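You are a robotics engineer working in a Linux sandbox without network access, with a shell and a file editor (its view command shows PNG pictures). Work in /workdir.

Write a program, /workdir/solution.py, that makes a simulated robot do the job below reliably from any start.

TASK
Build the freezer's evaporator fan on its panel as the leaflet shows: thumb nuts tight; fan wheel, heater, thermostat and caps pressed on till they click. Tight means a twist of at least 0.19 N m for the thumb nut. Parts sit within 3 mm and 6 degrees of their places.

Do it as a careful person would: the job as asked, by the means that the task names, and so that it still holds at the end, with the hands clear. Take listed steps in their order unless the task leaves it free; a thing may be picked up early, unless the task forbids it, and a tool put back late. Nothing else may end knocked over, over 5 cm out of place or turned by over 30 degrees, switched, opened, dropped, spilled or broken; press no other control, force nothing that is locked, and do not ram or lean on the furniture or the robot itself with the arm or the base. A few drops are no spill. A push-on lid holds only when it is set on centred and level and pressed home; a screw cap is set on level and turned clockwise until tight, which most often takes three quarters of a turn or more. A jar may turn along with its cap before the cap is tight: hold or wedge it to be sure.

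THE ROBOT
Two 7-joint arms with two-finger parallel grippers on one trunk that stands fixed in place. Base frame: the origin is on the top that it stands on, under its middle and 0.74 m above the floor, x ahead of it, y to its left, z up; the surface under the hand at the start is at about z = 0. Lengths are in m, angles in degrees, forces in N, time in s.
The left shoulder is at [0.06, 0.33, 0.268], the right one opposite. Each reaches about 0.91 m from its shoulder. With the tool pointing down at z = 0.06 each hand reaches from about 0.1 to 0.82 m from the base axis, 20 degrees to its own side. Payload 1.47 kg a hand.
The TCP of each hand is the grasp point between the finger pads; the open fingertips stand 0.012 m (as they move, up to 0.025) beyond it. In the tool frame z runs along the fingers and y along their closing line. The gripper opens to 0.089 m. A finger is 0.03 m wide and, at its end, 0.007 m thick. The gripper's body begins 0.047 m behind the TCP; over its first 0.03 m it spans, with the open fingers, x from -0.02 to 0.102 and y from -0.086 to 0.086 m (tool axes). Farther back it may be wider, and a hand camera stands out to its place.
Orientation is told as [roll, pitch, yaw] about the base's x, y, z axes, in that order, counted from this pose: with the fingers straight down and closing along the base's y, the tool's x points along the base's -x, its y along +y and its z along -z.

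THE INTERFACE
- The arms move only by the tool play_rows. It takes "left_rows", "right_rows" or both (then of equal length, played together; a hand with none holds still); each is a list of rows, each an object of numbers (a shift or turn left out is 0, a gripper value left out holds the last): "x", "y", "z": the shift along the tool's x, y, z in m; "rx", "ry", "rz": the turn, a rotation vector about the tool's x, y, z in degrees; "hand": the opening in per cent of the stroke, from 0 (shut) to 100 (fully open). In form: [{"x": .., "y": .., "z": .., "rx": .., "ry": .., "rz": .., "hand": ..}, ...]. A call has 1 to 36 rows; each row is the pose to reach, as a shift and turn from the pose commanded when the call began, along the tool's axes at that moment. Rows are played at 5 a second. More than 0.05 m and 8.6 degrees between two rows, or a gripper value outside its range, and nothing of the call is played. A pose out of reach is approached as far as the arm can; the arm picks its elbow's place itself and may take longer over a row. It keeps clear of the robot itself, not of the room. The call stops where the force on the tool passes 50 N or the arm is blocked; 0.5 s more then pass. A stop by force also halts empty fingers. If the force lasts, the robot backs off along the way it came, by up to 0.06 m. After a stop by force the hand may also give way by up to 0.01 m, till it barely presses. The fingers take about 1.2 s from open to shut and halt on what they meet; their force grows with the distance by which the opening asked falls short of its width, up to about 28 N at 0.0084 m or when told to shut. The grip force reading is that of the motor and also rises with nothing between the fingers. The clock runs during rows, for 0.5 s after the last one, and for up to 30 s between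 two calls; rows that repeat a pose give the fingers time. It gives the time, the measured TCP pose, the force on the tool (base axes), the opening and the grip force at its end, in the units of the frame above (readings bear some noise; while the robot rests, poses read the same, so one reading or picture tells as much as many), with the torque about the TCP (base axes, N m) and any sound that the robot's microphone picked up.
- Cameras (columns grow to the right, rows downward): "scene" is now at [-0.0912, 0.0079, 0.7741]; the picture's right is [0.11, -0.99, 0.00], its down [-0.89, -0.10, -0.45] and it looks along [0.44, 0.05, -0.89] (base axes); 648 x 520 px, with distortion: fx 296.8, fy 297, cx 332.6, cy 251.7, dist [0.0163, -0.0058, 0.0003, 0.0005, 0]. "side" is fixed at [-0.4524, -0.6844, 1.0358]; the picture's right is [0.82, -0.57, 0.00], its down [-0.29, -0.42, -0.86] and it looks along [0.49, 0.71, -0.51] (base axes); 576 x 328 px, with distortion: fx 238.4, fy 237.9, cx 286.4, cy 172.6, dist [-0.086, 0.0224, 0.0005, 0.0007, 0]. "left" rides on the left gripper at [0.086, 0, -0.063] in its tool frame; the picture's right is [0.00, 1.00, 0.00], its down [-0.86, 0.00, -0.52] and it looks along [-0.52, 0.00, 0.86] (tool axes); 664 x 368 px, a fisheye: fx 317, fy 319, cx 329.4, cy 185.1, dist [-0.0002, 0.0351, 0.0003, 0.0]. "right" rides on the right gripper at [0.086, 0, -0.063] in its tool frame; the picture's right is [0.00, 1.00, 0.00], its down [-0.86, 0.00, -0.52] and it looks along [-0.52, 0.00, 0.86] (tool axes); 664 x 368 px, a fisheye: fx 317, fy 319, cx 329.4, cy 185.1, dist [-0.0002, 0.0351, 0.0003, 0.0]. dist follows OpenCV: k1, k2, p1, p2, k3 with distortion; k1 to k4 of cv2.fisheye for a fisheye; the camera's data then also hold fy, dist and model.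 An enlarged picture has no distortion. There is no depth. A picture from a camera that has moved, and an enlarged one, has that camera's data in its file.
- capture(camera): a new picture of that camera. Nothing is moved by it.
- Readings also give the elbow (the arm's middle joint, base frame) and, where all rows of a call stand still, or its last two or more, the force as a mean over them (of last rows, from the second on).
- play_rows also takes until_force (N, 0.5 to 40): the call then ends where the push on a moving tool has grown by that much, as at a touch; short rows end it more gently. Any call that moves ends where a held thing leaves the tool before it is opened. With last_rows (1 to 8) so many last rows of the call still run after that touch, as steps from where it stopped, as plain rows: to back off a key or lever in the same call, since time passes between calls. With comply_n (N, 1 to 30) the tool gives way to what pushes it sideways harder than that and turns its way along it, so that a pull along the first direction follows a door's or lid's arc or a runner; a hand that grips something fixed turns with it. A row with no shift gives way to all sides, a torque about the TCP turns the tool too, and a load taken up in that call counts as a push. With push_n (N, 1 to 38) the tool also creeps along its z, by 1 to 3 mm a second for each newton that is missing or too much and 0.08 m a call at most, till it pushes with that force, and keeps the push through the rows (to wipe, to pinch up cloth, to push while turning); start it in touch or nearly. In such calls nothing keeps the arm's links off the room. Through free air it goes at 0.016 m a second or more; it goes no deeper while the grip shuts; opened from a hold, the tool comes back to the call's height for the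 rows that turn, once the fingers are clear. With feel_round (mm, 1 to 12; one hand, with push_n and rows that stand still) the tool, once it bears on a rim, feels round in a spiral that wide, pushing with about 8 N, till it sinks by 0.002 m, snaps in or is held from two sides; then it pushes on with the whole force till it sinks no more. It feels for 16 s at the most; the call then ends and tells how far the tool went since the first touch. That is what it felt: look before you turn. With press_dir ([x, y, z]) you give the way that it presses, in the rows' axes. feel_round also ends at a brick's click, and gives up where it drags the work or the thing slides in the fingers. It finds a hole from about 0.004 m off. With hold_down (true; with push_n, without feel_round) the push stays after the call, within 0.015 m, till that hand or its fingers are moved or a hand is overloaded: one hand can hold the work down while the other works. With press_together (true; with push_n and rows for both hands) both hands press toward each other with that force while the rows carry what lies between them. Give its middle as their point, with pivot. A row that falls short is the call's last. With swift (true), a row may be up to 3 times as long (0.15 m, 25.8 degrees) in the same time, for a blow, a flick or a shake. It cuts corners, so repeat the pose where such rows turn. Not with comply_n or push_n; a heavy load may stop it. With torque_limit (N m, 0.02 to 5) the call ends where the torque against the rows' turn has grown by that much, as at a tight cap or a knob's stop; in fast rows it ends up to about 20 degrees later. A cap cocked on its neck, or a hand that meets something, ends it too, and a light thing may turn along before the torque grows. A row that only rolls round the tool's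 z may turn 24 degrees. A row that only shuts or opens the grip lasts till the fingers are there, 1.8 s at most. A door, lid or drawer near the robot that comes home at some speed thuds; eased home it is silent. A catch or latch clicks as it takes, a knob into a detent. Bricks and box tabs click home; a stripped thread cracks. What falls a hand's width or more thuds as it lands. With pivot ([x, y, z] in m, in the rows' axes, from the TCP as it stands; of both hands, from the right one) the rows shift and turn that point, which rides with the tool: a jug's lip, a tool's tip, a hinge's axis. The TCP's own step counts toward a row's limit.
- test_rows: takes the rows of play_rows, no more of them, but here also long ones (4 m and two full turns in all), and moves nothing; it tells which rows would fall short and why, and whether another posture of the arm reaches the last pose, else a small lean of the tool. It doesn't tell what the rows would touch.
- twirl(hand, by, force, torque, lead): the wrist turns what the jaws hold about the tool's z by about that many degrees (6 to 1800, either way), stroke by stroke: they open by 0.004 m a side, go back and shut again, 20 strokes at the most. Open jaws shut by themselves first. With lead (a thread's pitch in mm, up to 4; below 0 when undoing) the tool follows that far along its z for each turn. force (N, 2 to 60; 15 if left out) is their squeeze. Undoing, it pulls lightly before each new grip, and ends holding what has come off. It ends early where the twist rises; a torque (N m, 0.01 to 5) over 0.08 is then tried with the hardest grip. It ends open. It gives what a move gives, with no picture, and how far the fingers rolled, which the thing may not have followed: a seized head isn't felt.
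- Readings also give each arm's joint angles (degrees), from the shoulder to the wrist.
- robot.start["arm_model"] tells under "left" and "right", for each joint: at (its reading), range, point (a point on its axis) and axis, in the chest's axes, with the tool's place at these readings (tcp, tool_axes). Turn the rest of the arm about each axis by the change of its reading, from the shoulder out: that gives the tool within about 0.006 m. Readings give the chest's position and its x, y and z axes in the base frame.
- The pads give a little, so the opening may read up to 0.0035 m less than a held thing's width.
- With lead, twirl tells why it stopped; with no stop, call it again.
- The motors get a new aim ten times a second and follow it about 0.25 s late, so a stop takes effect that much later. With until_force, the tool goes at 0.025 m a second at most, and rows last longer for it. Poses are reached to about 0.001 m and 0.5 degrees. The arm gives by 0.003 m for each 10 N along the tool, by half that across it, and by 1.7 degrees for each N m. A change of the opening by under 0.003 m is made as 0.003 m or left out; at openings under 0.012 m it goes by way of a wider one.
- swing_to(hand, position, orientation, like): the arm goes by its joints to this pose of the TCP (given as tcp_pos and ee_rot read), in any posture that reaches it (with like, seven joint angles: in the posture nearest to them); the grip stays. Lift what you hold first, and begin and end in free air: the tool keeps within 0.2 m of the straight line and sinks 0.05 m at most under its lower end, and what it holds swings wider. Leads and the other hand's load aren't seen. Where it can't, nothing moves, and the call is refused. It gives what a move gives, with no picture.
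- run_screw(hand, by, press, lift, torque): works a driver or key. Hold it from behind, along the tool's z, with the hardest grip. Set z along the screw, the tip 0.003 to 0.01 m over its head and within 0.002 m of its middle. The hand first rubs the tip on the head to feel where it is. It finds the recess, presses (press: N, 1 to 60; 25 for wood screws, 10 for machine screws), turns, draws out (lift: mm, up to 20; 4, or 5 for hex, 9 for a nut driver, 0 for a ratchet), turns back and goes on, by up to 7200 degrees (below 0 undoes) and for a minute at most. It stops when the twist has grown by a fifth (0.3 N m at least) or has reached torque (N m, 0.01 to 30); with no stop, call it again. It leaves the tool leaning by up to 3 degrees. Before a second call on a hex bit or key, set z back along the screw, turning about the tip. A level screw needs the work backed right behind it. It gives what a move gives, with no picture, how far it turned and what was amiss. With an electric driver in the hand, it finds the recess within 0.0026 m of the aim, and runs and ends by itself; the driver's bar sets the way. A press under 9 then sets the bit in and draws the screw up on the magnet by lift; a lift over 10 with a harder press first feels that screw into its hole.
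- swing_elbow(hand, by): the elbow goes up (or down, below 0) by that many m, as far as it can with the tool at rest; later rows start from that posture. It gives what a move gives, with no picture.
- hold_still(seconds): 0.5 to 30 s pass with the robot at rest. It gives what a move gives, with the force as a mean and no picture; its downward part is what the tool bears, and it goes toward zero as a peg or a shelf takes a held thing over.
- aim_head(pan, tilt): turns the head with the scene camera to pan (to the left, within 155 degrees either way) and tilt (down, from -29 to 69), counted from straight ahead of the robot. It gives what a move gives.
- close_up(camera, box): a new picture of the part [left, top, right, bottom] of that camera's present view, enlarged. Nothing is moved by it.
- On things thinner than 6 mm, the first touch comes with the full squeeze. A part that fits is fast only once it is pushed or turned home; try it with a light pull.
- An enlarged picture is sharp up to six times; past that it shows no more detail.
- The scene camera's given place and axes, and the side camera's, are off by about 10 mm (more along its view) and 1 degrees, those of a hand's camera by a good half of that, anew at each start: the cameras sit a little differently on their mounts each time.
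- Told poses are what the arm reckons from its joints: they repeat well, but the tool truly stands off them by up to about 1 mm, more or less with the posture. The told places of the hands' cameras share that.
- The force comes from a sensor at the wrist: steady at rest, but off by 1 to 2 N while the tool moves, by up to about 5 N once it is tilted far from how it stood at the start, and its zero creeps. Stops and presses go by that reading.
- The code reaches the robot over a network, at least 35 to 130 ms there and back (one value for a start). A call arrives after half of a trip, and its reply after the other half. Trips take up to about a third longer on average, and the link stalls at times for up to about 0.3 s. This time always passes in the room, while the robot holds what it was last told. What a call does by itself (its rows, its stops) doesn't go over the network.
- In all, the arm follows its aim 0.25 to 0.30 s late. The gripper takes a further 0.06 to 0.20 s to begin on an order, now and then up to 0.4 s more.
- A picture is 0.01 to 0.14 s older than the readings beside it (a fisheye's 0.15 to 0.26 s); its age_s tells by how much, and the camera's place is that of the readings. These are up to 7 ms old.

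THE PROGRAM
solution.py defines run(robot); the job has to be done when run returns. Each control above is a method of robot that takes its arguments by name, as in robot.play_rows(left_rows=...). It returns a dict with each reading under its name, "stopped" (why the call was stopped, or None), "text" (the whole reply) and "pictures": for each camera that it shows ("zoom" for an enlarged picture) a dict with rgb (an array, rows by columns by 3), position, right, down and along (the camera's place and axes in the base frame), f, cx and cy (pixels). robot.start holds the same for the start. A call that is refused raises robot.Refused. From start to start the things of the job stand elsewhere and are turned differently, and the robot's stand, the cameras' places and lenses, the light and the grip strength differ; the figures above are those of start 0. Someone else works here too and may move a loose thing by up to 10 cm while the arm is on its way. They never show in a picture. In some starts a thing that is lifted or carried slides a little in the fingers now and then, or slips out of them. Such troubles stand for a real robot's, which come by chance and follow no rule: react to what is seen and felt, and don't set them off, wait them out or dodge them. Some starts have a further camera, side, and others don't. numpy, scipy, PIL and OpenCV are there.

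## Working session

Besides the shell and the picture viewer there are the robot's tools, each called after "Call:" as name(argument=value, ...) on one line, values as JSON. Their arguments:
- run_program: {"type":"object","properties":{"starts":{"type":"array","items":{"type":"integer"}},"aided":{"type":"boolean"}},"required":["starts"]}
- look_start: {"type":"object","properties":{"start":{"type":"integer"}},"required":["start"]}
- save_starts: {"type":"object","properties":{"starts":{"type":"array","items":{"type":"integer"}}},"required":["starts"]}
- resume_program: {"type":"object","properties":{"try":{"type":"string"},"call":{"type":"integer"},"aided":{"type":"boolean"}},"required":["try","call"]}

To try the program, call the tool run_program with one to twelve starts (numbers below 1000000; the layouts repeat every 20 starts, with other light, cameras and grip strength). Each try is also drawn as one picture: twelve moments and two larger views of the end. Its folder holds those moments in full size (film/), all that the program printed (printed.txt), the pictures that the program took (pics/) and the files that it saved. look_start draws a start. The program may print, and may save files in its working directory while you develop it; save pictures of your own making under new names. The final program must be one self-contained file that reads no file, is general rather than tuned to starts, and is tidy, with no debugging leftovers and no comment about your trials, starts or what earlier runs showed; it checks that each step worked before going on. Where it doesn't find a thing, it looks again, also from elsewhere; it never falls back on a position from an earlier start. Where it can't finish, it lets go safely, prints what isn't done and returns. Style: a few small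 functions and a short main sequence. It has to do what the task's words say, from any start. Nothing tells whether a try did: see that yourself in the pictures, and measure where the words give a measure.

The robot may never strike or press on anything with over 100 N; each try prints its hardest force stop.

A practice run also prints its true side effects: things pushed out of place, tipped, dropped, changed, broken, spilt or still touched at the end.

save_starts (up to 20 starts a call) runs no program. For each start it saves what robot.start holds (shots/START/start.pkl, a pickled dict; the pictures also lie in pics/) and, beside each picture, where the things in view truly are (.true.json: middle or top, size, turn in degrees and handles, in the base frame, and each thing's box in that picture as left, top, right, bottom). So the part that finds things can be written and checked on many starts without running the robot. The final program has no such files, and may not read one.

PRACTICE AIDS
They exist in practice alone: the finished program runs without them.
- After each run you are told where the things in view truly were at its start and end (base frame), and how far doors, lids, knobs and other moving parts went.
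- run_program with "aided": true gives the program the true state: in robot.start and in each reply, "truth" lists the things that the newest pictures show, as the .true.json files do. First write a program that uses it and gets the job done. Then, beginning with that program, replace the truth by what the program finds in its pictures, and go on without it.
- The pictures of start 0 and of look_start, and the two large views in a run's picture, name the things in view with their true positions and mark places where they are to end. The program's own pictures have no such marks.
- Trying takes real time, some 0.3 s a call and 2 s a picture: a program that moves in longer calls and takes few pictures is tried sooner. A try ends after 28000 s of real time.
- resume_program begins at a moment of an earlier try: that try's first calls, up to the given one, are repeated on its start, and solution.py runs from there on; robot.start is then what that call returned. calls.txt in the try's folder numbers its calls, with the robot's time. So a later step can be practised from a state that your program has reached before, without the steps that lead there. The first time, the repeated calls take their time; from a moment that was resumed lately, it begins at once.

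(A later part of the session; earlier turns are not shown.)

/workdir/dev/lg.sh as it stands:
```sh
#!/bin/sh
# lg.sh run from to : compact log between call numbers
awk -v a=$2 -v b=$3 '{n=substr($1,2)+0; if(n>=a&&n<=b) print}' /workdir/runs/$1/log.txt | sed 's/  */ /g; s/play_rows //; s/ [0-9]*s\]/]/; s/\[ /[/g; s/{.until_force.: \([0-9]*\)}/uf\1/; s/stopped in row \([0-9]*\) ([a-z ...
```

Call:
run_program(starts=[0,1,2,3,4,5,6,7,8,9], aided=true)

```text
start 0: the program ran to its end; ended at 1520 s after 793 calls; force stops 0; side effects: none; picture: runs/043_start0/film.png
truly, at the start (base frame, m): fan panel middle [0.262, 0.03, 0.073], turned 167.0 degrees; motor bush middle [0.341, 0.46, 0.011], turned -89.0 degrees; motor bush middle [0.343, 0.402, 0.011], turned -89.0 degrees; fan motor middle [0.379, 0.318, 0.053], turned -89.0 degrees; long spacer middle [0.401, 0.463, 0.032], turned -89.0 degrees; long spacer middle [0.403, 0.408, 0.032], turned -89.0 degrees; motor strap middle [0.234, 0.339, 0.009], turned -89.0 degrees; fan guard middle [0.426, -0.24, 0.012], turned -90.0 degrees; red grommet middle [0.41, -0.338, 0.01], turned 13.0 degrees; red grommet middle [0.311, -0.341, 0.01], turned -90.0 degrees; red grommet middle [0.238, -0.292, 0.01], turned 40.0 degrees; red grommet middle [0.249, -0.36, 0.01], turned 146.0 degrees; thumb nut middle [0.283, 0.455, 0.011], turned -89.0 degrees; thumb nut middle [0.227, 0.454, 0.011], turned -89.0 degrees; evaporator fan wheel middle [0.27, -0.214, 0.019], turned -90.0 degrees; push cap middle [0.288, 0.37, 0.014], turned -89.0 degrees
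truly, at the end (base frame, m): fan panel middle [0.262, 0.03, 0.073], turned 167.0 degrees; motor bush middle [0.317, 0.018, 0.061], turned 148.0 degrees; motor bush middle [0.316, 0.017, 0.019], turned -172.0 degrees; fan motor middle [0.313, 0.004, 0.063], turned 166.0 degrees; long spacer middle [0.271, 0.028, 0.04], turned 168.0 degrees; long spacer middle [0.36, 0.007, 0.04], turned 168.0 degrees; motor strap middle [0.316, 0.017, 0.073], turned 167.0 degrees; fan guard middle [0.315, 0.017, 0.136], turned -103.0 degrees; red grommet middle [0.239, -0.03, 0.122], turned 85.0 degrees; thumb nut middle [0.36, 0.007, 0.084], turned 105.0 degrees; thumb nut middle [0.271, 0.028, 0.084], turned -76.0 degrees; evaporator fan wheel middle [0.316, 0.018, 0.108], turned -103.0 degrees; push cap middle [0.363, -0.06, 0.142], turned 168.0 degrees; push cap middle [0.268, 0.094, 0.142], turned 179.0 degrees; push cap middle [0.239, -0.03, 0.142], turned -122.0 degrees; push cap middle [0.393, 0.065, 0.142], turned 137.0 degrees
DROPS {13: 'path', 15: 'high'}
[523] grommet: the part slipped out of the fingers
[538] grommet: the part is not on its seat
[638] guard: the part slipped out of the fingers
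[792] The fan is built.

start 1: the program ran to its end; ended at 1367 s after 517 calls; force stops 0; side effects: none; picture: runs/043_start1/film.png
truly, at the start (base frame, m): fan panel middle [0.266, 0.055, 0.073], turned 13.0 degrees; motor bush middle [0.375, 0.446, 0.011], turned -90.0 degrees; motor bush middle [0.375, 0.388, 0.011], turned -90.0 degrees; fan motor middle [0.41, 0.303, 0.053], turned -90.0 degrees; long spacer middle [0.435, 0.449, 0.032], turned -90.0 degrees; long spacer middle [0.435, 0.394, 0.032], turned -90.0 degrees; motor strap middle [0.266, 0.327, 0.009], turned -90.0 degrees; fan guard middle [0.426, -0.24, 0.012], turned -90.0 degrees; red grommet middle [0.31, -0.384, 0.01], turned 134.0 degrees; red grommet middle [0.334, -0.336, 0.01], turned 144.0 degrees; red grommet middle [0.259, -0.298, 0.01], turned -132.0 degrees; red grommet middle [0.307, -0.3, 0.01], turned -101.0 degrees; thumb nut middle [0.317, 0.443, 0.011], turned -90.0 degrees; thumb nut middle [0.261, 0.442, 0.011], turned -90.0 degrees; evaporator fan wheel middle [0.27, -0.214, 0.019], turned -90.0 degrees; push cap middle [0.32, 0.358, 0.014], turned -90.0 degrees
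truly, at the end (base frame, m): fan panel middle [0.266, 0.055, 0.073], turned 13.0 degrees; motor bush middle [0.212, 0.042, 0.061], turned 34.0 degrees; motor bush middle [0.212, 0.043, 0.019], turned 34.0 degrees; fan motor middle [0.209, 0.056, 0.063], turned 14.0 degrees; long spacer middle [0.257, 0.053, 0.04], turned 163.0 degrees; long spacer middle [0.168, 0.032, 0.04], turned 104.0 degrees; motor strap middle [0.212, 0.042, 0.073], turned 13.0 degrees; fan guard middle [0.426, -0.24, 0.012], turned -90.0 degrees; red grommet middle [0.31, -0.384, 0.01], turned 134.0 degrees; red grommet middle [0.334, -0.336, 0.01], turned 144.0 degrees; red grommet middle [0.259, -0.298, 0.01], turned -132.0 degrees; red grommet middle [0.307, -0.3, 0.01], turned -101.0 degrees; thumb nut middle [0.167, 0.032, 0.084], turned 39.0 degrees; thumb nut middle [0.257, 0.053, 0.084], turned 72.0 degrees; evaporator fan wheel middle [0.212, 0.042, 0.108], turned 14.0 degrees; push cap middle [0.32, 0.358, 0.014], turned -90.0 degrees
DROPS {7: 'low', 9: 'path', 15: 'high'}
[300] thumb nut: the part slipped out of the fingers
[381] thermostat: the part slipped out of the fingers
[390] thermostat: the part is not on its seat
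[419] thermostat: things no longer lie as they did
[427] thermostat: the part is not on its seat
[456] thermostat: things no longer lie as they did
[464] thermostat: the part is not on its seat
[516] Stopped: no thermostat was found. Not put on: thermostat, heater, grommet, grommet, grommet, grommet, guard, cap, cap, cap, cap

start 2: the program ran to its end; ended at 1905 s after 980 calls; force stops 1, the hardest at 50 N; side effects: none; picture: runs/043_start2/film.png
truly, at the start (base frame, m): fan panel middle [0.232, 0.028, 0.073], turned -170.0 degrees; motor bush middle [0.363, 0.401, 0.011], turned -101.0 degrees; motor bush middle [0.352, 0.344, 0.011], turned -101.0 degrees; fan motor middle [0.37, 0.255, 0.053], turned -101.0 degrees; long spacer middle [0.423, 0.392, 0.032], turned -101.0 degrees; long spacer middle [0.412, 0.338, 0.032], turned -101.0 degrees; motor strap middle [0.233, 0.306, 0.009], turned -101.0 degrees; fan guard middle [0.426, -0.24, 0.012], turned -90.0 degrees; red grommet middle [0.294, -0.334, 0.01], turned -153.0 degrees; red grommet middle [0.319, -0.397, 0.01], turned -119.0 degrees; red grommet middle [0.374, -0.338, 0.01], turned -23.0 degrees; red grommet middle [0.279, -0.389, 0.01], turned -7.0 degrees; thumb nut middle [0.306, 0.409, 0.011], turned -101.0 degrees; thumb nut middle [0.251, 0.42, 0.011], turned -101.0 degrees; evaporator fan wheel middle [0.27, -0.214, 0.019], turned -90.0 degrees; push cap middle [0.293, 0.325, 0.014], turned -101.0 degrees
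truly, at the end (base frame, m): fan panel middle [0.232, 0.028, 0.073], turned -170.0 degrees; motor bush middle [0.286, 0.038, 0.061], turned 169.0 degrees; motor bush middle [0.286, 0.037, 0.019], turned -163.0 degrees; fan motor middle [0.288, 0.024, 0.063], turned -170.0 degrees; long spacer middle [0.24, 0.029, 0.04], turned -171.0 degrees; long spacer middle [0.331, 0.045, 0.04], turned -161.0 degrees; motor strap middle [0.285, 0.037, 0.073], turned -169.0 degrees; fan guard middle [0.286, 0.037, 0.136], turned -80.0 degrees; red grommet middle [0.234, -0.037, 0.122], turned 133.0 degrees; red grommet middle [0.326, -0.042, 0.018], turned -166.0 degrees; thumb nut middle [0.331, 0.045, 0.084], turned 173.0 degrees; thumb nut middle [0.241, 0.029, 0.084], turned -124.0 degrees; evaporator fan wheel middle [0.286, 0.038, 0.108], turned -80.0 degrees; push cap middle [0.36, -0.015, 0.142], turned 178.0 degrees; push cap middle [0.212, 0.089, 0.142], turned 129.0 degrees; push cap middle [0.234, -0.037, 0.142], turned -101.0 degrees
DROPS {5: 'over', 7: 'path', 11: 'path', 15: 'path'}
[209] strap: the part slipped out of the fingers
[296] thumb nut: the part slipped out of the fingers
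[304] thumb nut: the part is not on its seat
[381] thumb nut: the arm can't get there
[561] grommet: the part slipped out of the fingers
[576] grommet: the part is not on its seat
[618] grommet: the fingers did not get to the part
[670] grommet: the fingers did not get to the part
[809] guard: the part slipped out of the fingers
[979] The fan is built.

start 3: the program ran to its end; ended at 1716 s after 793 calls; force stops 0; side effects: none; picture: runs/043_start3/film.png
truly, at the start (base frame, m): fan panel middle [0.294, 0.031, 0.073], turned -87.0 degrees; motor bush middle [0.312, 0.434, 0.011], turned -81.0 degrees; motor bush middle [0.321, 0.377, 0.011], turned -81.0 degrees; fan motor middle [0.367, 0.298, 0.053], turned -81.0 degrees; long spacer middle [0.371, 0.445, 0.032], turned -81.0 degrees; long spacer middle [0.379, 0.39, 0.032], turned -81.0 degrees; motor strap middle [0.221, 0.301, 0.009], turned -81.0 degrees; fan guard middle [0.376, -0.24, 0.012], turned -90.0 degrees; red grommet middle [0.251, -0.379, 0.01], turned -62.0 degrees; red grommet middle [0.238, -0.332, 0.01], turned -115.0 degrees; red grommet middle [0.221, -0.298, 0.01], turned -90.0 degrees; red grommet middle [0.184, -0.296, 0.01], turned 157.0 degrees; thumb nut middle [0.255, 0.422, 0.011], turned -81.0 degrees; thumb nut middle [0.2, 0.414, 0.011], turned -81.0 degrees; evaporator fan wheel middle [0.22, -0.214, 0.019], turned -90.0 degrees; push cap middle [0.271, 0.339, 0.014], turned -81.0 degrees
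truly, at the end (base frame, m): fan panel middle [0.294, 0.031, 0.073], turned -87.0 degrees; motor bush middle [0.292, 0.086, 0.061], turned 122.0 degrees; motor bush middle [0.291, 0.086, 0.019], turned -29.0 degrees; fan motor middle [0.306, 0.087, 0.063], turned -86.0 degrees; long spacer middle [0.294, 0.04, 0.04], turned -139.0 degrees; long spacer middle [0.288, 0.132, 0.04], turned -108.0 degrees; motor strap middle [0.291, 0.086, 0.073], turned -87.0 degrees; fan guard middle [0.324, -0.002, 0.105], turned 15.0 degrees; red grommet middle [0.359, 0.027, 0.122], turned -153.0 degrees; red grommet middle [0.224, 0.146, 0.122], turned 59.0 degrees; red grommet middle [0.231, 0.018, 0.122], turned -166.0 degrees; red grommet middle [0.352, 0.154, 0.122], turned -157.0 degrees; thumb nut middle [0.288, 0.132, 0.084], turned 48.0 degrees; thumb nut middle [0.294, 0.04, 0.084], turned -4.0 degrees; evaporator fan wheel middle [0.292, 0.086, 0.108], turned 93.0 degrees; push cap middle [0.27, 0.339, 0.014], turned -81.0 degrees
DROPS {15: 'path'}
[187] strap: the part is not where it was
[521] grommet: the part slipped out of the fingers
[536] grommet: the part is not on its seat
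[567] grommet: the part slipped out of the fingers
[582] grommet: the part is not on its seat
[731] guard: the part slipped out of the fingers
[740] guard: the part is not on its seat
[792] Stopped: no guard was found. Not put on: guard, cap, cap, cap, cap

start 4: the program ran to its end; ended at 512 s after 256 calls; force stops 0; side effects: none; picture: runs/043_start4/film.png
truly, at the start (base frame, m): fan panel middle [0.384, 0.032, 0.073], turned -78.0 degrees; motor bush middle [0.325, 0.436, 0.011], turned -90.0 degrees; motor bush middle [0.325, 0.378, 0.011], turned -90.0 degrees; fan motor middle [0.359, 0.294, 0.053], turned -90.0 degrees; long spacer middle [0.385, 0.439, 0.032], turned -90.0 degrees; long spacer middle [0.385, 0.384, 0.032], turned -90.0 degrees; motor strap middle [0.215, 0.318, 0.009], turned -90.0 degrees; fan guard middle [0.426, -0.24, 0.012], turned -90.0 degrees; red grommet middle [0.308, -0.38, 0.01], turned 131.0 degrees; red grommet middle [0.396, -0.347, 0.01], turned 144.0 degrees; red grommet middle [0.238, -0.317, 0.01], turned 81.0 degrees; red grommet middle [0.271, -0.341, 0.01], turned -90.0 degrees; thumb nut middle [0.267, 0.433, 0.011], turned -90.0 degrees; thumb nut middle [0.211, 0.433, 0.011], turned -90.0 degrees; evaporator fan wheel middle [0.27, -0.214, 0.019], turned -90.0 degrees; push cap middle [0.27, 0.348, 0.014], turned -90.0 degrees
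truly, at the end (base frame, m): fan panel middle [0.384, 0.032, 0.073], turned -78.0 degrees; motor bush middle [0.373, 0.085, 0.061], turned 83.0 degrees; motor bush middle [0.373, 0.086, 0.019], turned -58.0 degrees; fan motor middle [0.387, 0.088, 0.063], turned -78.0 degrees; long spacer middle [0.383, 0.041, 0.04], turned -79.0 degrees; long spacer middle [0.363, 0.131, 0.04], turned -134.0 degrees; motor strap middle [0.395, 0.133, 0.024], turned -155.0 degrees; fan guard middle [0.426, -0.24, 0.012], turned -90.0 degrees; red grommet middle [0.308, -0.38, 0.01], turned 131.0 degrees; red grommet middle [0.396, -0.347, 0.01], turned 144.0 degrees; red grommet middle [0.238, -0.317, 0.01], turned 81.0 degrees; red grommet middle [0.271, -0.341, 0.01], turned -90.0 degrees; thumb nut middle [0.266, 0.434, 0.011], turned -90.0 degrees; thumb nut middle [0.21, 0.433, 0.011], turned -90.0 degrees; evaporator fan wheel middle [0.27, -0.214, 0.019], turned -90.0 degrees; push cap middle [0.269, 0.349, 0.014], turned -90.0 degrees
DROPS {4: 'over', 8: 'over', 15: 'low'}
[164] bush: the part slipped out of the fingers
[195] strap: the part slipped out of the fingers
[203] strap: the part is not on its seat
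[255] Stopped: no strap was found. Not put on: strap, thumb nut, thumb nut, fan wheel, thermostat, heater, grommet, grommet, grommet, grommet, guard, cap, cap, cap, cap

start 5: the program ran to its end; ended at 914 s after 393 calls; force stops 0; side effects: none; picture: runs/043_start5/film.png
truly, at the start (base frame, m): fan panel middle [0.356, 0.07, 0.073], turned -176.0 degrees; motor bush middle [0.343, 0.432, 0.011], turned -84.0 degrees; motor bush middle [0.349, 0.374, 0.011], turned -84.0 degrees; fan motor middle [0.391, 0.293, 0.053], turned -84.0 degrees; long spacer middle [0.403, 0.44, 0.032], turned -84.0 degrees; long spacer middle [0.408, 0.385, 0.032], turned -84.0 degrees; motor strap middle [0.245, 0.304, 0.009], turned -84.0 degrees; fan guard middle [0.426, -0.24, 0.012], turned -90.0 degrees; red grommet middle [0.277, -0.288, 0.01], turned 59.0 degrees; red grommet middle [0.237, -0.339, 0.01], turned 177.0 degrees; red grommet middle [0.368, -0.345, 0.01], turned 121.0 degrees; red grommet middle [0.271, -0.341, 0.01], turned -90.0 degrees; thumb nut middle [0.286, 0.423, 0.011], turned -84.0 degrees; thumb nut middle [0.23, 0.418, 0.011], turned -84.0 degrees; evaporator fan wheel middle [0.27, -0.214, 0.019], turned -90.0 degrees; push cap middle [0.297, 0.339, 0.014], turned -84.0 degrees
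truly, at the end (base frame, m): fan panel middle [0.356, 0.07, 0.073], turned -176.0 degrees; motor bush middle [0.412, 0.073, 0.061], turned 171.0 degrees; motor bush middle [0.411, 0.073, 0.019], turned -60.0 degrees; fan motor middle [0.412, 0.059, 0.063], turned -176.0 degrees; long spacer middle [0.366, 0.071, 0.04], turned -171.0 degrees; long spacer middle [0.457, 0.077, 0.04], turned -40.0 degrees; motor strap middle [0.411, 0.074, 0.073], turned -176.0 degrees; fan guard middle [0.426, -0.24, 0.012], turned -90.0 degrees; red grommet middle [0.277, -0.288, 0.01], turned 59.0 degrees; red grommet middle [0.237, -0.339, 0.01], turned 177.0 degrees; red grommet middle [0.368, -0.345, 0.01], turned 121.0 degrees; red grommet middle [0.271, -0.341, 0.01], turned -90.0 degrees; thumb nut middle [0.629, 0.201, 0.01], turned 6.0 degrees; thumb nut middle [0.457, 0.077, 0.084], turned 25.0 degrees; evaporator fan wheel middle [0.27, -0.214, 0.019], turned -90.0 degrees; push cap middle [0.296, 0.339, 0.014], turned -84.0 degrees
DROPS {6: 'path', 9: 'over', 11: 'path', 15: 'path'}
[241] thumb nut: the part slipped out of the fingers
[248] thumb nut: the part lies otherwise than it seemed
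[332] thumb nut: the part slipped out of the fingers
[340] thumb nut: the part is not on its seat
[392] Stopped: no thumb nut was found. Not put on: thumb nut, fan wheel, thermostat, heater, grommet, grommet, grommet, grommet, guard, cap, cap, cap, cap

start 6: the program ran to its end; ended at 1401 s after 656 calls; force stops 0; side effects: none; picture: runs/043_start6/film.png
truly, at the start (base frame, m): fan panel middle [0.326, 0.041, 0.073], turned 153.0 degrees; motor bush middle [0.384, 0.438, 0.011], turned -98.0 degrees; motor bush middle [0.376, 0.38, 0.011], turned -98.0 degrees; fan motor middle [0.397, 0.291, 0.053], turned -98.0 degrees; long spacer middle [0.444, 0.431, 0.032], turned -98.0 degrees; long spacer middle [0.436, 0.376, 0.032], turned -98.0 degrees; motor strap middle [0.258, 0.337, 0.009], turned -98.0 degrees; fan guard middle [0.424, -0.224, 0.012], turned -90.0 degrees; red grommet middle [0.347, -0.321, 0.01], turned 125.0 degrees; red grommet middle [0.314, -0.359, 0.01], turned -103.0 degrees; red grommet middle [0.326, -0.272, 0.01], turned -76.0 degrees; red grommet middle [0.398, -0.326, 0.01], turned 19.0 degrees; thumb nut middle [0.326, 0.443, 0.011], turned -98.0 degrees; thumb nut middle [0.271, 0.451, 0.011], turned -98.0 degrees; evaporator fan wheel middle [0.268, -0.197, 0.019], turned -90.0 degrees; push cap middle [0.317, 0.359, 0.014], turned -98.0 degrees
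truly, at the end (base frame, m): fan panel middle [0.326, 0.041, 0.073], turned 153.0 degrees; motor bush middle [0.376, 0.017, 0.061], turned -175.0 degrees; motor bush middle [0.376, 0.016, 0.019], turned -152.0 degrees; fan motor middle [0.37, 0.004, 0.063], turned 153.0 degrees; long spacer middle [0.335, 0.037, 0.04], turned 144.0 degrees; long spacer middle [0.417, -0.005, 0.04], turned 143.0 degrees; motor strap middle [0.376, 0.016, 0.073], turned 153.0 degrees; fan guard middle [0.383, -0.06, 0.13], turned -105.0 degrees; red grommet middle [0.289, -0.011, 0.122], turned -160.0 degrees; red grommet middle [0.348, 0.102, 0.122], turned 70.0 degrees; red grommet middle [0.462, 0.043, 0.122], turned 70.0 degrees; thumb nut middle [0.416, -0.005, 0.084], turned 140.0 degrees; thumb nut middle [0.334, 0.037, 0.084], turned -178.0 degrees; evaporator fan wheel middle [0.376, 0.016, 0.108], turned -117.0 degrees; push cap middle [0.317, 0.359, 0.014], turned -99.0 degrees; push cap middle [0.31, 0.314, 0.014], turned -99.0 degrees
DROPS {2: 'low', 3: 'path', 15: 'path', 16: 'path'}
[135] motor: the part slipped out of the fingers
[382] thermostat: the part is not where it was
[594] guard: the part slipped out of the fingers
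[603] guard: the part is not on its seat
[655] Stopped: no guard was found. Not put on: guard, cap, cap, cap, cap

start 7: the program ran to its end; ended at 1512 s after 693 calls; force stops 0; side effects: none; picture: runs/043_start7/film.png
truly, at the start (base frame, m): fan panel middle [0.337, 0.034, 0.073], turned -169.0 degrees; motor bush middle [0.322, 0.446, 0.011], turned -83.0 degrees; motor bush middle [0.329, 0.388, 0.011], turned -83.0 degrees; fan motor middle [0.373, 0.308, 0.053], turned -83.0 degrees; long spacer middle [0.381, 0.455, 0.032], turned -83.0 degrees; long spacer middle [0.388, 0.4, 0.032], turned -83.0 degrees; motor strap middle [0.227, 0.315, 0.009], turned -83.0 degrees; fan guard middle [0.426, -0.24, 0.012], turned -90.0 degrees; red grommet middle [0.402, -0.336, 0.01], turned -91.0 degrees; red grommet middle [0.407, -0.139, 0.006], turned 95.0 degrees; red grommet middle [0.278, -0.397, 0.01], turned 128.0 degrees; red grommet middle [0.261, -0.305, 0.01], turned 8.0 degrees; thumb nut middle [0.265, 0.436, 0.011], turned -83.0 degrees; thumb nut middle [0.209, 0.429, 0.011], turned -83.0 degrees; evaporator fan wheel middle [0.27, -0.214, 0.019], turned -90.0 degrees; push cap middle [0.278, 0.352, 0.014], turned -83.0 degrees
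truly, at the end (base frame, m): fan panel middle [0.337, 0.034, 0.073], turned -169.0 degrees; motor bush middle [0.392, 0.046, 0.061], turned 179.0 degrees; motor bush middle [0.392, 0.045, 0.019], turned -89.0 degrees; fan motor middle [0.395, 0.032, 0.063], turned -169.0 degrees; long spacer middle [0.346, 0.036, 0.04], turned -162.0 degrees; long spacer middle [0.437, 0.054, 0.04], turned -172.0 degrees; motor strap middle [0.392, 0.044, 0.073], turned -169.0 degrees; fan guard middle [0.407, -0.031, 0.04], turned -80.0 degrees; red grommet middle [0.467, -0.006, 0.122], turned -93.0 degrees; red grommet middle [0.317, 0.096, 0.122], turned -51.0 degrees; red grommet middle [0.341, -0.03, 0.122], turned -174.0 degrees; red grommet middle [0.442, 0.12, 0.122], turned -152.0 degrees; thumb nut middle [0.437, 0.053, 0.084], turned 161.0 degrees; thumb nut middle [0.346, 0.036, 0.084], turned -40.0 degrees; evaporator fan wheel middle [0.392, 0.046, 0.108], turned -78.0 degrees; push cap middle [0.277, 0.352, 0.014], turned -83.0 degrees
DROPS {10: 'low', 15: 'path', 16: 'path'}
[292] thumb nut: the part slipped out of the fingers
[445] heater: the part slipped out of the fingers
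[540] grommet: things no longer lie as they did
[631] guard: the part slipped out of the fingers
[640] guard: the part is not on its seat
[692] Stopped: no guard was found. Not put on: guard, cap, cap, cap, cap

start 8: the program ran to its end; ended at 1543 s after 419 calls; force stops 2, the hardest at 50 N; side effects: none; picture: runs/043_start8/film.png
truly, at the start (base frame, m): fan panel middle [0.368, 0.026, 0.073], turned -95.0 degrees; motor bush middle [0.388, 0.453, 0.011], turned -99.0 degrees; motor bush middle [0.379, 0.395, 0.011], turned -99.0 degrees; fan motor middle [0.4, 0.306, 0.053], turned -99.0 degrees; long spacer middle [0.447, 0.446, 0.032], turned -99.0 degrees; long spacer middle [0.439, 0.391, 0.032], turned -99.0 degrees; motor strap middle [0.261, 0.352, 0.009], turned -99.0 degrees; fan guard middle [0.426, -0.24, 0.012], turned -90.0 degrees; red grommet middle [0.286, -0.291, 0.01], turned -95.0 degrees; red grommet middle [0.283, -0.393, 0.01], turned -123.0 degrees; red grommet middle [0.248, -0.305, 0.01], turned -117.0 degrees; red grommet middle [0.271, -0.341, 0.01], turned -90.0 degrees; thumb nut middle [0.33, 0.458, 0.011], turned -99.0 degrees; thumb nut middle [0.274, 0.467, 0.011], turned -99.0 degrees; evaporator fan wheel middle [0.27, -0.214, 0.019], turned -90.0 degrees; push cap middle [0.32, 0.374, 0.014], turned -99.0 degrees
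truly, at the end (base frame, m): fan panel middle [0.367, 0.022, 0.073], turned -92.0 degrees; motor bush middle [0.371, 0.077, 0.061], turned -111.0 degrees; motor bush middle [0.37, 0.077, 0.019], turned -82.0 degrees; fan motor middle [0.384, 0.076, 0.063], turned -93.0 degrees; long spacer middle [0.367, 0.031, 0.04], turned -100.0 degrees; long spacer middle [0.371, 0.123, 0.04], turned -101.0 degrees; motor strap middle [0.369, 0.077, 0.073], turned 87.0 degrees; fan guard middle [0.426, -0.24, 0.012], turned -90.0 degrees; red grommet middle [0.286, -0.291, 0.01], turned -95.0 degrees; red grommet middle [0.283, -0.393, 0.01], turned -123.0 degrees; red grommet middle [0.248, -0.305, 0.01], turned -117.0 degrees; red grommet middle [0.271, -0.341, 0.01], turned -90.0 degrees; thumb nut middle [0.367, 0.032, 0.084], turned -8.0 degrees; thumb nut middle [0.371, 0.123, 0.084], turned -64.0 degrees; evaporator fan wheel middle [0.27, -0.214, 0.019], turned -90.0 degrees; push cap middle [0.319, 0.374, 0.014], turned -99.0 degrees
DROPS {6: 'path', 7: 'over', 10: 'high', 15: 'path'}
[235] thumb nut: the part slipped out of the fingers
[288] thumb nut: things no longer lie as they did
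[305] thumb nut: the part slipped out of the fingers
[312] thumb nut: the part is not on its seat
[363] thumb nut: the part is not on its seat
[417] Stopped: a thumb nut does not get tight. Not put on: thumb nut, fan wheel, thermostat, heater, grommet, grommet, grommet, grommet, guard, cap, cap, cap, cap

start 9: the program ran to its end; ended at 1211 s after 464 calls; force stops 0; side effects: none; picture: runs/043_start9/film.png
truly, at the start (base frame, m): fan panel middle [0.222, 0.06, 0.073], turned 169.0 degrees; motor bush middle [0.31, 0.442, 0.011], turned -84.0 degrees; motor bush middle [0.316, 0.385, 0.011], turned -84.0 degrees; fan motor middle [0.359, 0.304, 0.053], turned -84.0 degrees; long spacer middle [0.37, 0.451, 0.032], turned -84.0 degrees; long spacer middle [0.375, 0.396, 0.032], turned -84.0 degrees; motor strap middle [0.213, 0.314, 0.009], turned -84.0 degrees; fan guard middle [0.376, -0.24, 0.012], turned -90.0 degrees; red grommet middle [0.19, -0.302, 0.01], turned -2.0 degrees; red grommet middle [0.278, -0.323, 0.01], turned -4.0 degrees; red grommet middle [0.238, -0.296, 0.01], turned -113.0 degrees; red grommet middle [0.35, -0.34, 0.01], turned 17.0 degrees; thumb nut middle [0.253, 0.433, 0.011], turned -84.0 degrees; thumb nut middle [0.197, 0.428, 0.011], turned -84.0 degrees; evaporator fan wheel middle [0.22, -0.214, 0.019], turned -90.0 degrees; push cap middle [0.265, 0.349, 0.014], turned -84.0 degrees
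truly, at the end (base frame, m): fan panel middle [0.222, 0.06, 0.073], turned 169.0 degrees; motor bush middle [0.276, 0.049, 0.061], turned 155.0 degrees; motor bush middle [0.276, 0.05, 0.019], turned -115.0 degrees; fan motor middle [0.273, 0.036, 0.063], turned 168.0 degrees; long spacer middle [0.231, 0.059, 0.04], turned 174.0 degrees; long spacer middle [0.321, 0.04, 0.04], turned -135.0 degrees; motor strap middle [0.277, 0.049, 0.073], turned 169.0 degrees; fan guard middle [0.376, -0.24, 0.012], turned -90.0 degrees; red grommet middle [0.19, -0.302, 0.01], turned -2.0 degrees; red grommet middle [0.278, -0.323, 0.01], turned -4.0 degrees; red grommet middle [0.238, -0.296, 0.01], turned -113.0 degrees; red grommet middle [0.35, -0.34, 0.01], turned 17.0 degrees; thumb nut middle [0.347, 0.271, 0.017], turned 178.0 degrees; thumb nut middle [0.321, 0.04, 0.084], turned 55.0 degrees; evaporator fan wheel middle [0.22, -0.214, 0.019], turned -90.0 degrees; push cap middle [0.264, 0.35, 0.014], turned -84.0 degrees
DROPS {6: 'path', 10: 'high', 15: 'path', 19: 'path'}
[251] thumb nut: the part slipped out of the fingers
[255] thumb nut: things no longer lie as they did
[263] thumb nut: the part is not on its seat
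[332] thumb nut: the part is not where it was
[339] thumb nut: things no longer lie as they did
[384] thumb nut: the part is not where it was
[412] thumb nut: things no longer lie as they did
[463] Stopped: no thumb nut was found. Not put on: thumb nut, fan wheel, thermostat, heater, grommet, grommet, grommet, grommet, guard, cap, cap, cap, cap
```

```bash
cd /workdir; for s in 0 1 2 3 4 5 6 7 8 9; do echo "== $s"; sh dev/lg.sh 043_start$s 0 2000 170 | grep -E "DROP |held thing|thud" ; done; for s in 1 3 4 5 6 7 8 9; do echo "== $s"; sh dev/lg.sh 043_start$s 0 2000 230 | grep TRUTH | tail -1; done
```

```text
== 0
[515] DROP 13 grommet path [47.1 20.88 218.4 0.1 -0.01 119.82]
[516] [264.9 7. 245. ] [-0.4, -0.3, -73.2] F [-0.9, 0.6, 0.6] gap 18.7 heard: thud, thud, thud
[607] uf6 [239.7 -29.7 162. ] [0.0, -0.2, 62.1] F [-0.8, 0.8, 0.3] gap 14.8 r3 the held thing left the tool
[634] DROP 15 guard high [0.29 0.28 173.18 0.07 0.35 -179.81]
== 1
[296] DROP 7 thumb nut low [46.17 0.04 93.21 0.29 0.22 169.9 ]
[299] [256. 53.3 121.2] [0.4, -0.1, -177.0] F [0.5, 0.1, 1.1] gap 0.0 r1 the held thing left the tool
[377] DROP 9 thermostat path [123.95 -179.72 211.94 -0.26 0.05 100.08]
[378] [372.5 -105.2 245.7] [0.1, 1.5, -156.9] F [0.1, -0.1, -0.3] gap 26.5 heard: thud
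== 2
[205] DROP 5 strap over [-0.06 0.39 217.78 -0.05 0.14 -179.95]
[292] DROP 7 thumb nut path [26.9 -92.26 217.71 -0.17 0.03 -159.81]
[293] [243.7 123.4 244.7] [0.4, -0.4, 15.4] F [-0.2, -0.3, 0.0] gap 28.4 heard: thud
[553] DROP 11 grommet path [-36.31 35.01 219.32 0.02 -0.29 -130.14]
[554] [331.4 11.9 245.2] [0.0, -0.1, -135.0] F [-0.6, -0.3, -0.1] gap 18.7 heard: thud
[725] [459. 68.3 26.1] [0.1, 0.1, 42.2] F [-0.4, -0.5, 0.2] gap 22.4 stops so far: 1, the hardest at 50 N r1 the held thing left the tool
[805] DROP 15 guard path [-41.36 135.37 213.55 0.28 0.05 179.92]
[806] [350.5 -89. 245.3] [-0.2, 0.4, -169.9] F [-0.6, -0.3, -0.2] gap 32.8 heard: thud stops so far: 1, the hardest at 50 N
== 3
[507] uf9 [221.1 -298.8 34.1] [0.0, 0.1, -14.8] F [0.2, -0.6, -0.2] gap 14.9 r1 the held thing the tool
[508] uf9 [221.1 -299.2 51.1] [0.3, 0.0, -14.9] F [0.1, -0.5, -0.3] gap 13.6 r6 the held thing the tool
[554] uf9 [250.7 -379.3 48.1] [0.1, 0.2, 90.0] F [-0.1, -0.5, -0.3] gap 13.2 r6 the held thing the tool
[727] DROP 15 guard path [82.1 16.3 212.05 0.31 -0.39 -180. ]
== 4
[157] DROP 4 bush over [-0.07 0.32 213.68 0.11 0.06 -110.05]
[158] [373.1 85.5 244.8] [-0.7, -0.3, 81.3] F [0.3, 0.4, 0.1] gap 26.9 heard: thud
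[194] swing_to [399.3 124.1 278.5] [-0.4, 8.0, 116.0] F [0.5, 0.4, -1.2] gap 0.0 [32 -21 -2 131 4 63 -36] heard: thud stopped (left hand): the held thing left the tool
== 5
[237] DROP 6 thumb nut path [23.6 -171.25 217.78 -0.05 -0.24 130.09]
[238] [375. 242.1 245.3] [-0.3, -0.2, -135.7] F [0.0, 0.2, 0.1] gap 28.5 heard: thud
[331] swing_to [430.5 306.9 504.8] [57.7, 47.4, -130.3] F [0.8, 0.2, -0.5] gap 0.0 [0 -60 0 150 34 26 1] heard: thud stopped (left hand): the held thing left the tool
== 6
[104] DROP 2 bush low [-0.19 -0.21 21.63 0.04 -0.11 160.08]
[131] DROP 3 motor path [63.34 -128.07 166.46 -0.1 0.08 0.13]
[132] [378.8 158.3 244.8] [0.1, 0.2, 152.1] F [-0.3, -0.2, 0.0] gap 8.1 heard: thud
[590] DROP 15 guard path [-43.8 53.73 211.99 0.1 -0.07 179.88]
== 7
[291] uf9 [208.6 428.7 52.2] [-0.1, 0.0, 0.0] F [0.0, -0.3, 0.1] gap 0.0 r7 the held thing left the tool
[441] DROP 10 heater low [126.98 0.13 43.05 -0.1 0.09 0.15]
[479] uf9 [261.8 -305.4 34. ] [0.0, 0.0, 29.8] F [0.6, 0.2, -0.1] gap 14.3 r1 the held thing the tool
[627] DROP 15 guard path [5.54 100.4 213.05 -0.08 0.06 -179.95]
== 8
[231] DROP 6 thumb nut path [-207.22 -39.94 217.22 -0.08 -0.12 60.07]
[232] [352.8 292. 244.4] [0.3, -0.5, -140.4] F [0.0, -0.2, -0.2] gap 28.3 heard: thud
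[301] DROP 7 thumb nut over [45.73 -0.18 216.89 -0.24 0.23 20.06]
== 9
[247] DROP 6 thumb nut path [0.25 -119.2 218.14 0.06 -0.18 80.01]
[248] [300. 166.3 245.2] [0.5, -0.5, 173.8] F [-0.1, -0.3, 0.0] gap 27.9 heard: thud
== 1
[516] TRUTH []
== 3
[792] TRUTH [{'centre': [0.324, -0.002, 0.105], 'yaw': 15.0, 'tilt': 43}]
== 4
[255] TRUTH [{'centre': [0.395, 0.133, 0.024], 'yaw': -155.0, 'tilt': 90}]
== 5
[392] TRUTH [{'centre': [0.629, 0.201, 0.01], 'yaw': 6.0, 'tilt': 0}, {'centre': [0.457, 0.077, 0.084], 'yaw': 25.0, 'tilt': 0}]
== 6
[655] TRUTH [{'centre': [0.383, -0.06, 0.13], 'yaw': -105.0, 'tilt': 42}]
== 7
[692] TRUTH [{'centre': [0.407, -0.031, 0.04], 'yaw': -80.0, 'tilt': 28}]
== 8
[317] TRUTH [{'centre': [0.385, -0.017, 0.019], 'yaw': 6.0, 'tilt': 180}, {'centre': [0.377, 0.127, 0.084], 'yaw': -67.0, 'tilt': 0}]
== 9
[463] TRUTH [{'centre': [0.347, 0.271, 0.017], 'yaw': 178.0, 'tilt': 145}, {'centre': [0.321, 0.04, 0.084], 'yaw': 55.0, 'tilt': 0}]
```

```bash
cd /workdir && sh dev/lg.sh 043_start2 553 810 170 | grep -E "PRINT|=====|SEEN|SEATED|uf9|HEIGHT|CROWD|50 N r|passed|TRUTH" | sed 's/stops so far: 1, the hardest at 50 N//' | cut -c1-190 | grep -v TRUTH | head -70
```

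```text
[561] PRINT grommet: the part slipped out of the fingers
[565] CROWD 8
[569] SEATED grommet none
[576] SEATED grommet none
[576] PRINT grommet: the part is not on its seat
[578] SEEN grommet lean -20 period 180 0.51@[465. 76. 4.]
[581] CROWD 0
[585] SEEN grommet lean 0 period 0 1.00@[373. -337. 4.]
[585] SEEN grommet lean -20 period 180 0.55@[376. -339. 3.]
[589] uf9 [373.1 -337. 51.2] [0.1, 0.0, 120.1] F [-0.6, -0.7, -0.3] gap 14.3 
[592] CROWD 9
[605] HEIGHT grommet -0.37
[609] SEATED grommet [0.48 -0.24 0.26 -0.08 0.05 0. ] tool [0.45 -0.3 -0.25]
[610] ===== 12 grommet
[613] CROWD 0
[616] [462.2 69.9 102.3] [0.3, -19.8, 41.5] F [-0.6, -0.5, 0.5] gap 24.9  r6 the force on the tool passed its limit at 50 N (the readi
[617] SEEN grommet lean -20 period 180 0.69@[466. 75. -0.]
[618] uf6 [462.3 70. 101.6] [0.2, -19.6, 41.6] F [0.9, 0.0, 1.4] gap 24.9  r2 TOUCH
[618] PRINT grommet: the fingers did not get to the part
[620] SEEN grommet lean -20 period 180 0.52@[465. 73. 3.]
[628] CROWD 19
[632] SEEN grommet lean 0 period 0 1.00@[279. -388. 4.]
[636] uf9 [278.8 -388.5 51.2] [0.1, 0.1, 90.0] F [-0.7, -0.1, -0.4] gap 14.7 
[644] CROWD 9
[657] HEIGHT grommet 0.16
[661] SEATED grommet [-0.12 0.44 -0.3 -0.08 -0.13 -0. ] tool [-0.44 0.12 0.3 ]
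[662] ===== 13 grommet
[665] CROWD 1
[669] SEEN grommet lean -20 period 180 0.67@[466. 75. 0.]
[670] uf6 [463.9 73.7 68.1] [0.0, -18.3, 42.3] F [1.2, 1.3, 1.6] gap 24.9  r3 TOUCH
[670] PRINT grommet: the fingers did not get to the part
[675] CROWD 4
[679] SEEN grommet lean 0 period 0 1.00@[318. -396. 4.]
[683] uf9 [318.5 -386.4 51.1] [0.2, 0.2, 90.2] F [-0.6, -0.2, -0.5] gap 14.3 
[686] CROWD 8
[699] HEIGHT grommet 0.2
[703] SEATED grommet [-0.33 -0.75 0.3 -0.06 -0.02 -0. ] tool [0.75 0.34 -0.3 ]
[704] ===== 14 grommet
[716] SEEN grommet lean -20 period 180 0.53@[463. 71. 4.]
[719] CROWD 8
[723] SEEN grommet lean -20 period 180 0.67@[466. 75. -1.]
[725] [459. 68.3 26.1] [0.1, 0.1, 42.2] F [-0.4, -0.5, 0.2] gap 22.4  r1 the held thing left the tool
[728] uf9 [459.2 68.3 45.9] [0.1, 0.1, 42.1] F [-0.2, -0.3, 0.0] gap 14.1 
[731] CROWD 0
[733] uf4 [384.7 375.7 29.2] [0.0, 0.1, 168.3] F [0.0, -0.4, 0.8] gap 14.3  r26 TOUCH
[738] SEEN grommet lean -20 period 180 0.70@[375. 377. 4.] 0.64@[375. 379. 4.]
[740] CROWD 0
[744] SEEN grommet lean -20 period 180 0.97@[375. 377. 4.]
[748] uf9 [379.4 376.2 53.8] [0.2, -19.9, 168.0] F [-0.5, -0.2, -0.7] gap 14.1 
[751] CROWD 261
[753] uf4 [380.6 404.9 29.4] [-0.2, 60.0, 78.3] F [0.3, -0.5, 0.9] gap 14.1  r17 TOUCH
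[758] SEEN grommet lean 0 period 0 0.94@[377. 386. 4.]
[760] CROWD 0
[764] SEEN grommet lean 0 period 0 1.00@[377. 385. 4.]
[764] SEEN grommet lean -20 period 180 0.53@[380. 387. 4.]
[768] uf9 [377.2 385.1 51.1] [0.2, -0.2, -135.0] F [-0.2, -0.1, -0.3] gap 14.7 
[771] CROWD 10
[784] HEIGHT grommet -0.1
[788] SEATED grommet [-0.12 0.47 -0.09 0.04 -0.03 0. ] tool [0.25 -0.42 0.09]
[789] ===== 15 guard
[792] CROWD 0
[801] uf9 [426.7 -240. 56.7] [-0.1, 0.0, 179.6] F [-0.9, -0.2, -1.3] gap 30.8 
[804] CROWD 0
[809] PRINT guard: the part slipped out of the fingers
[810] SEEN guard lean 0 period 90 0.80@[350. -89. 14.]
```

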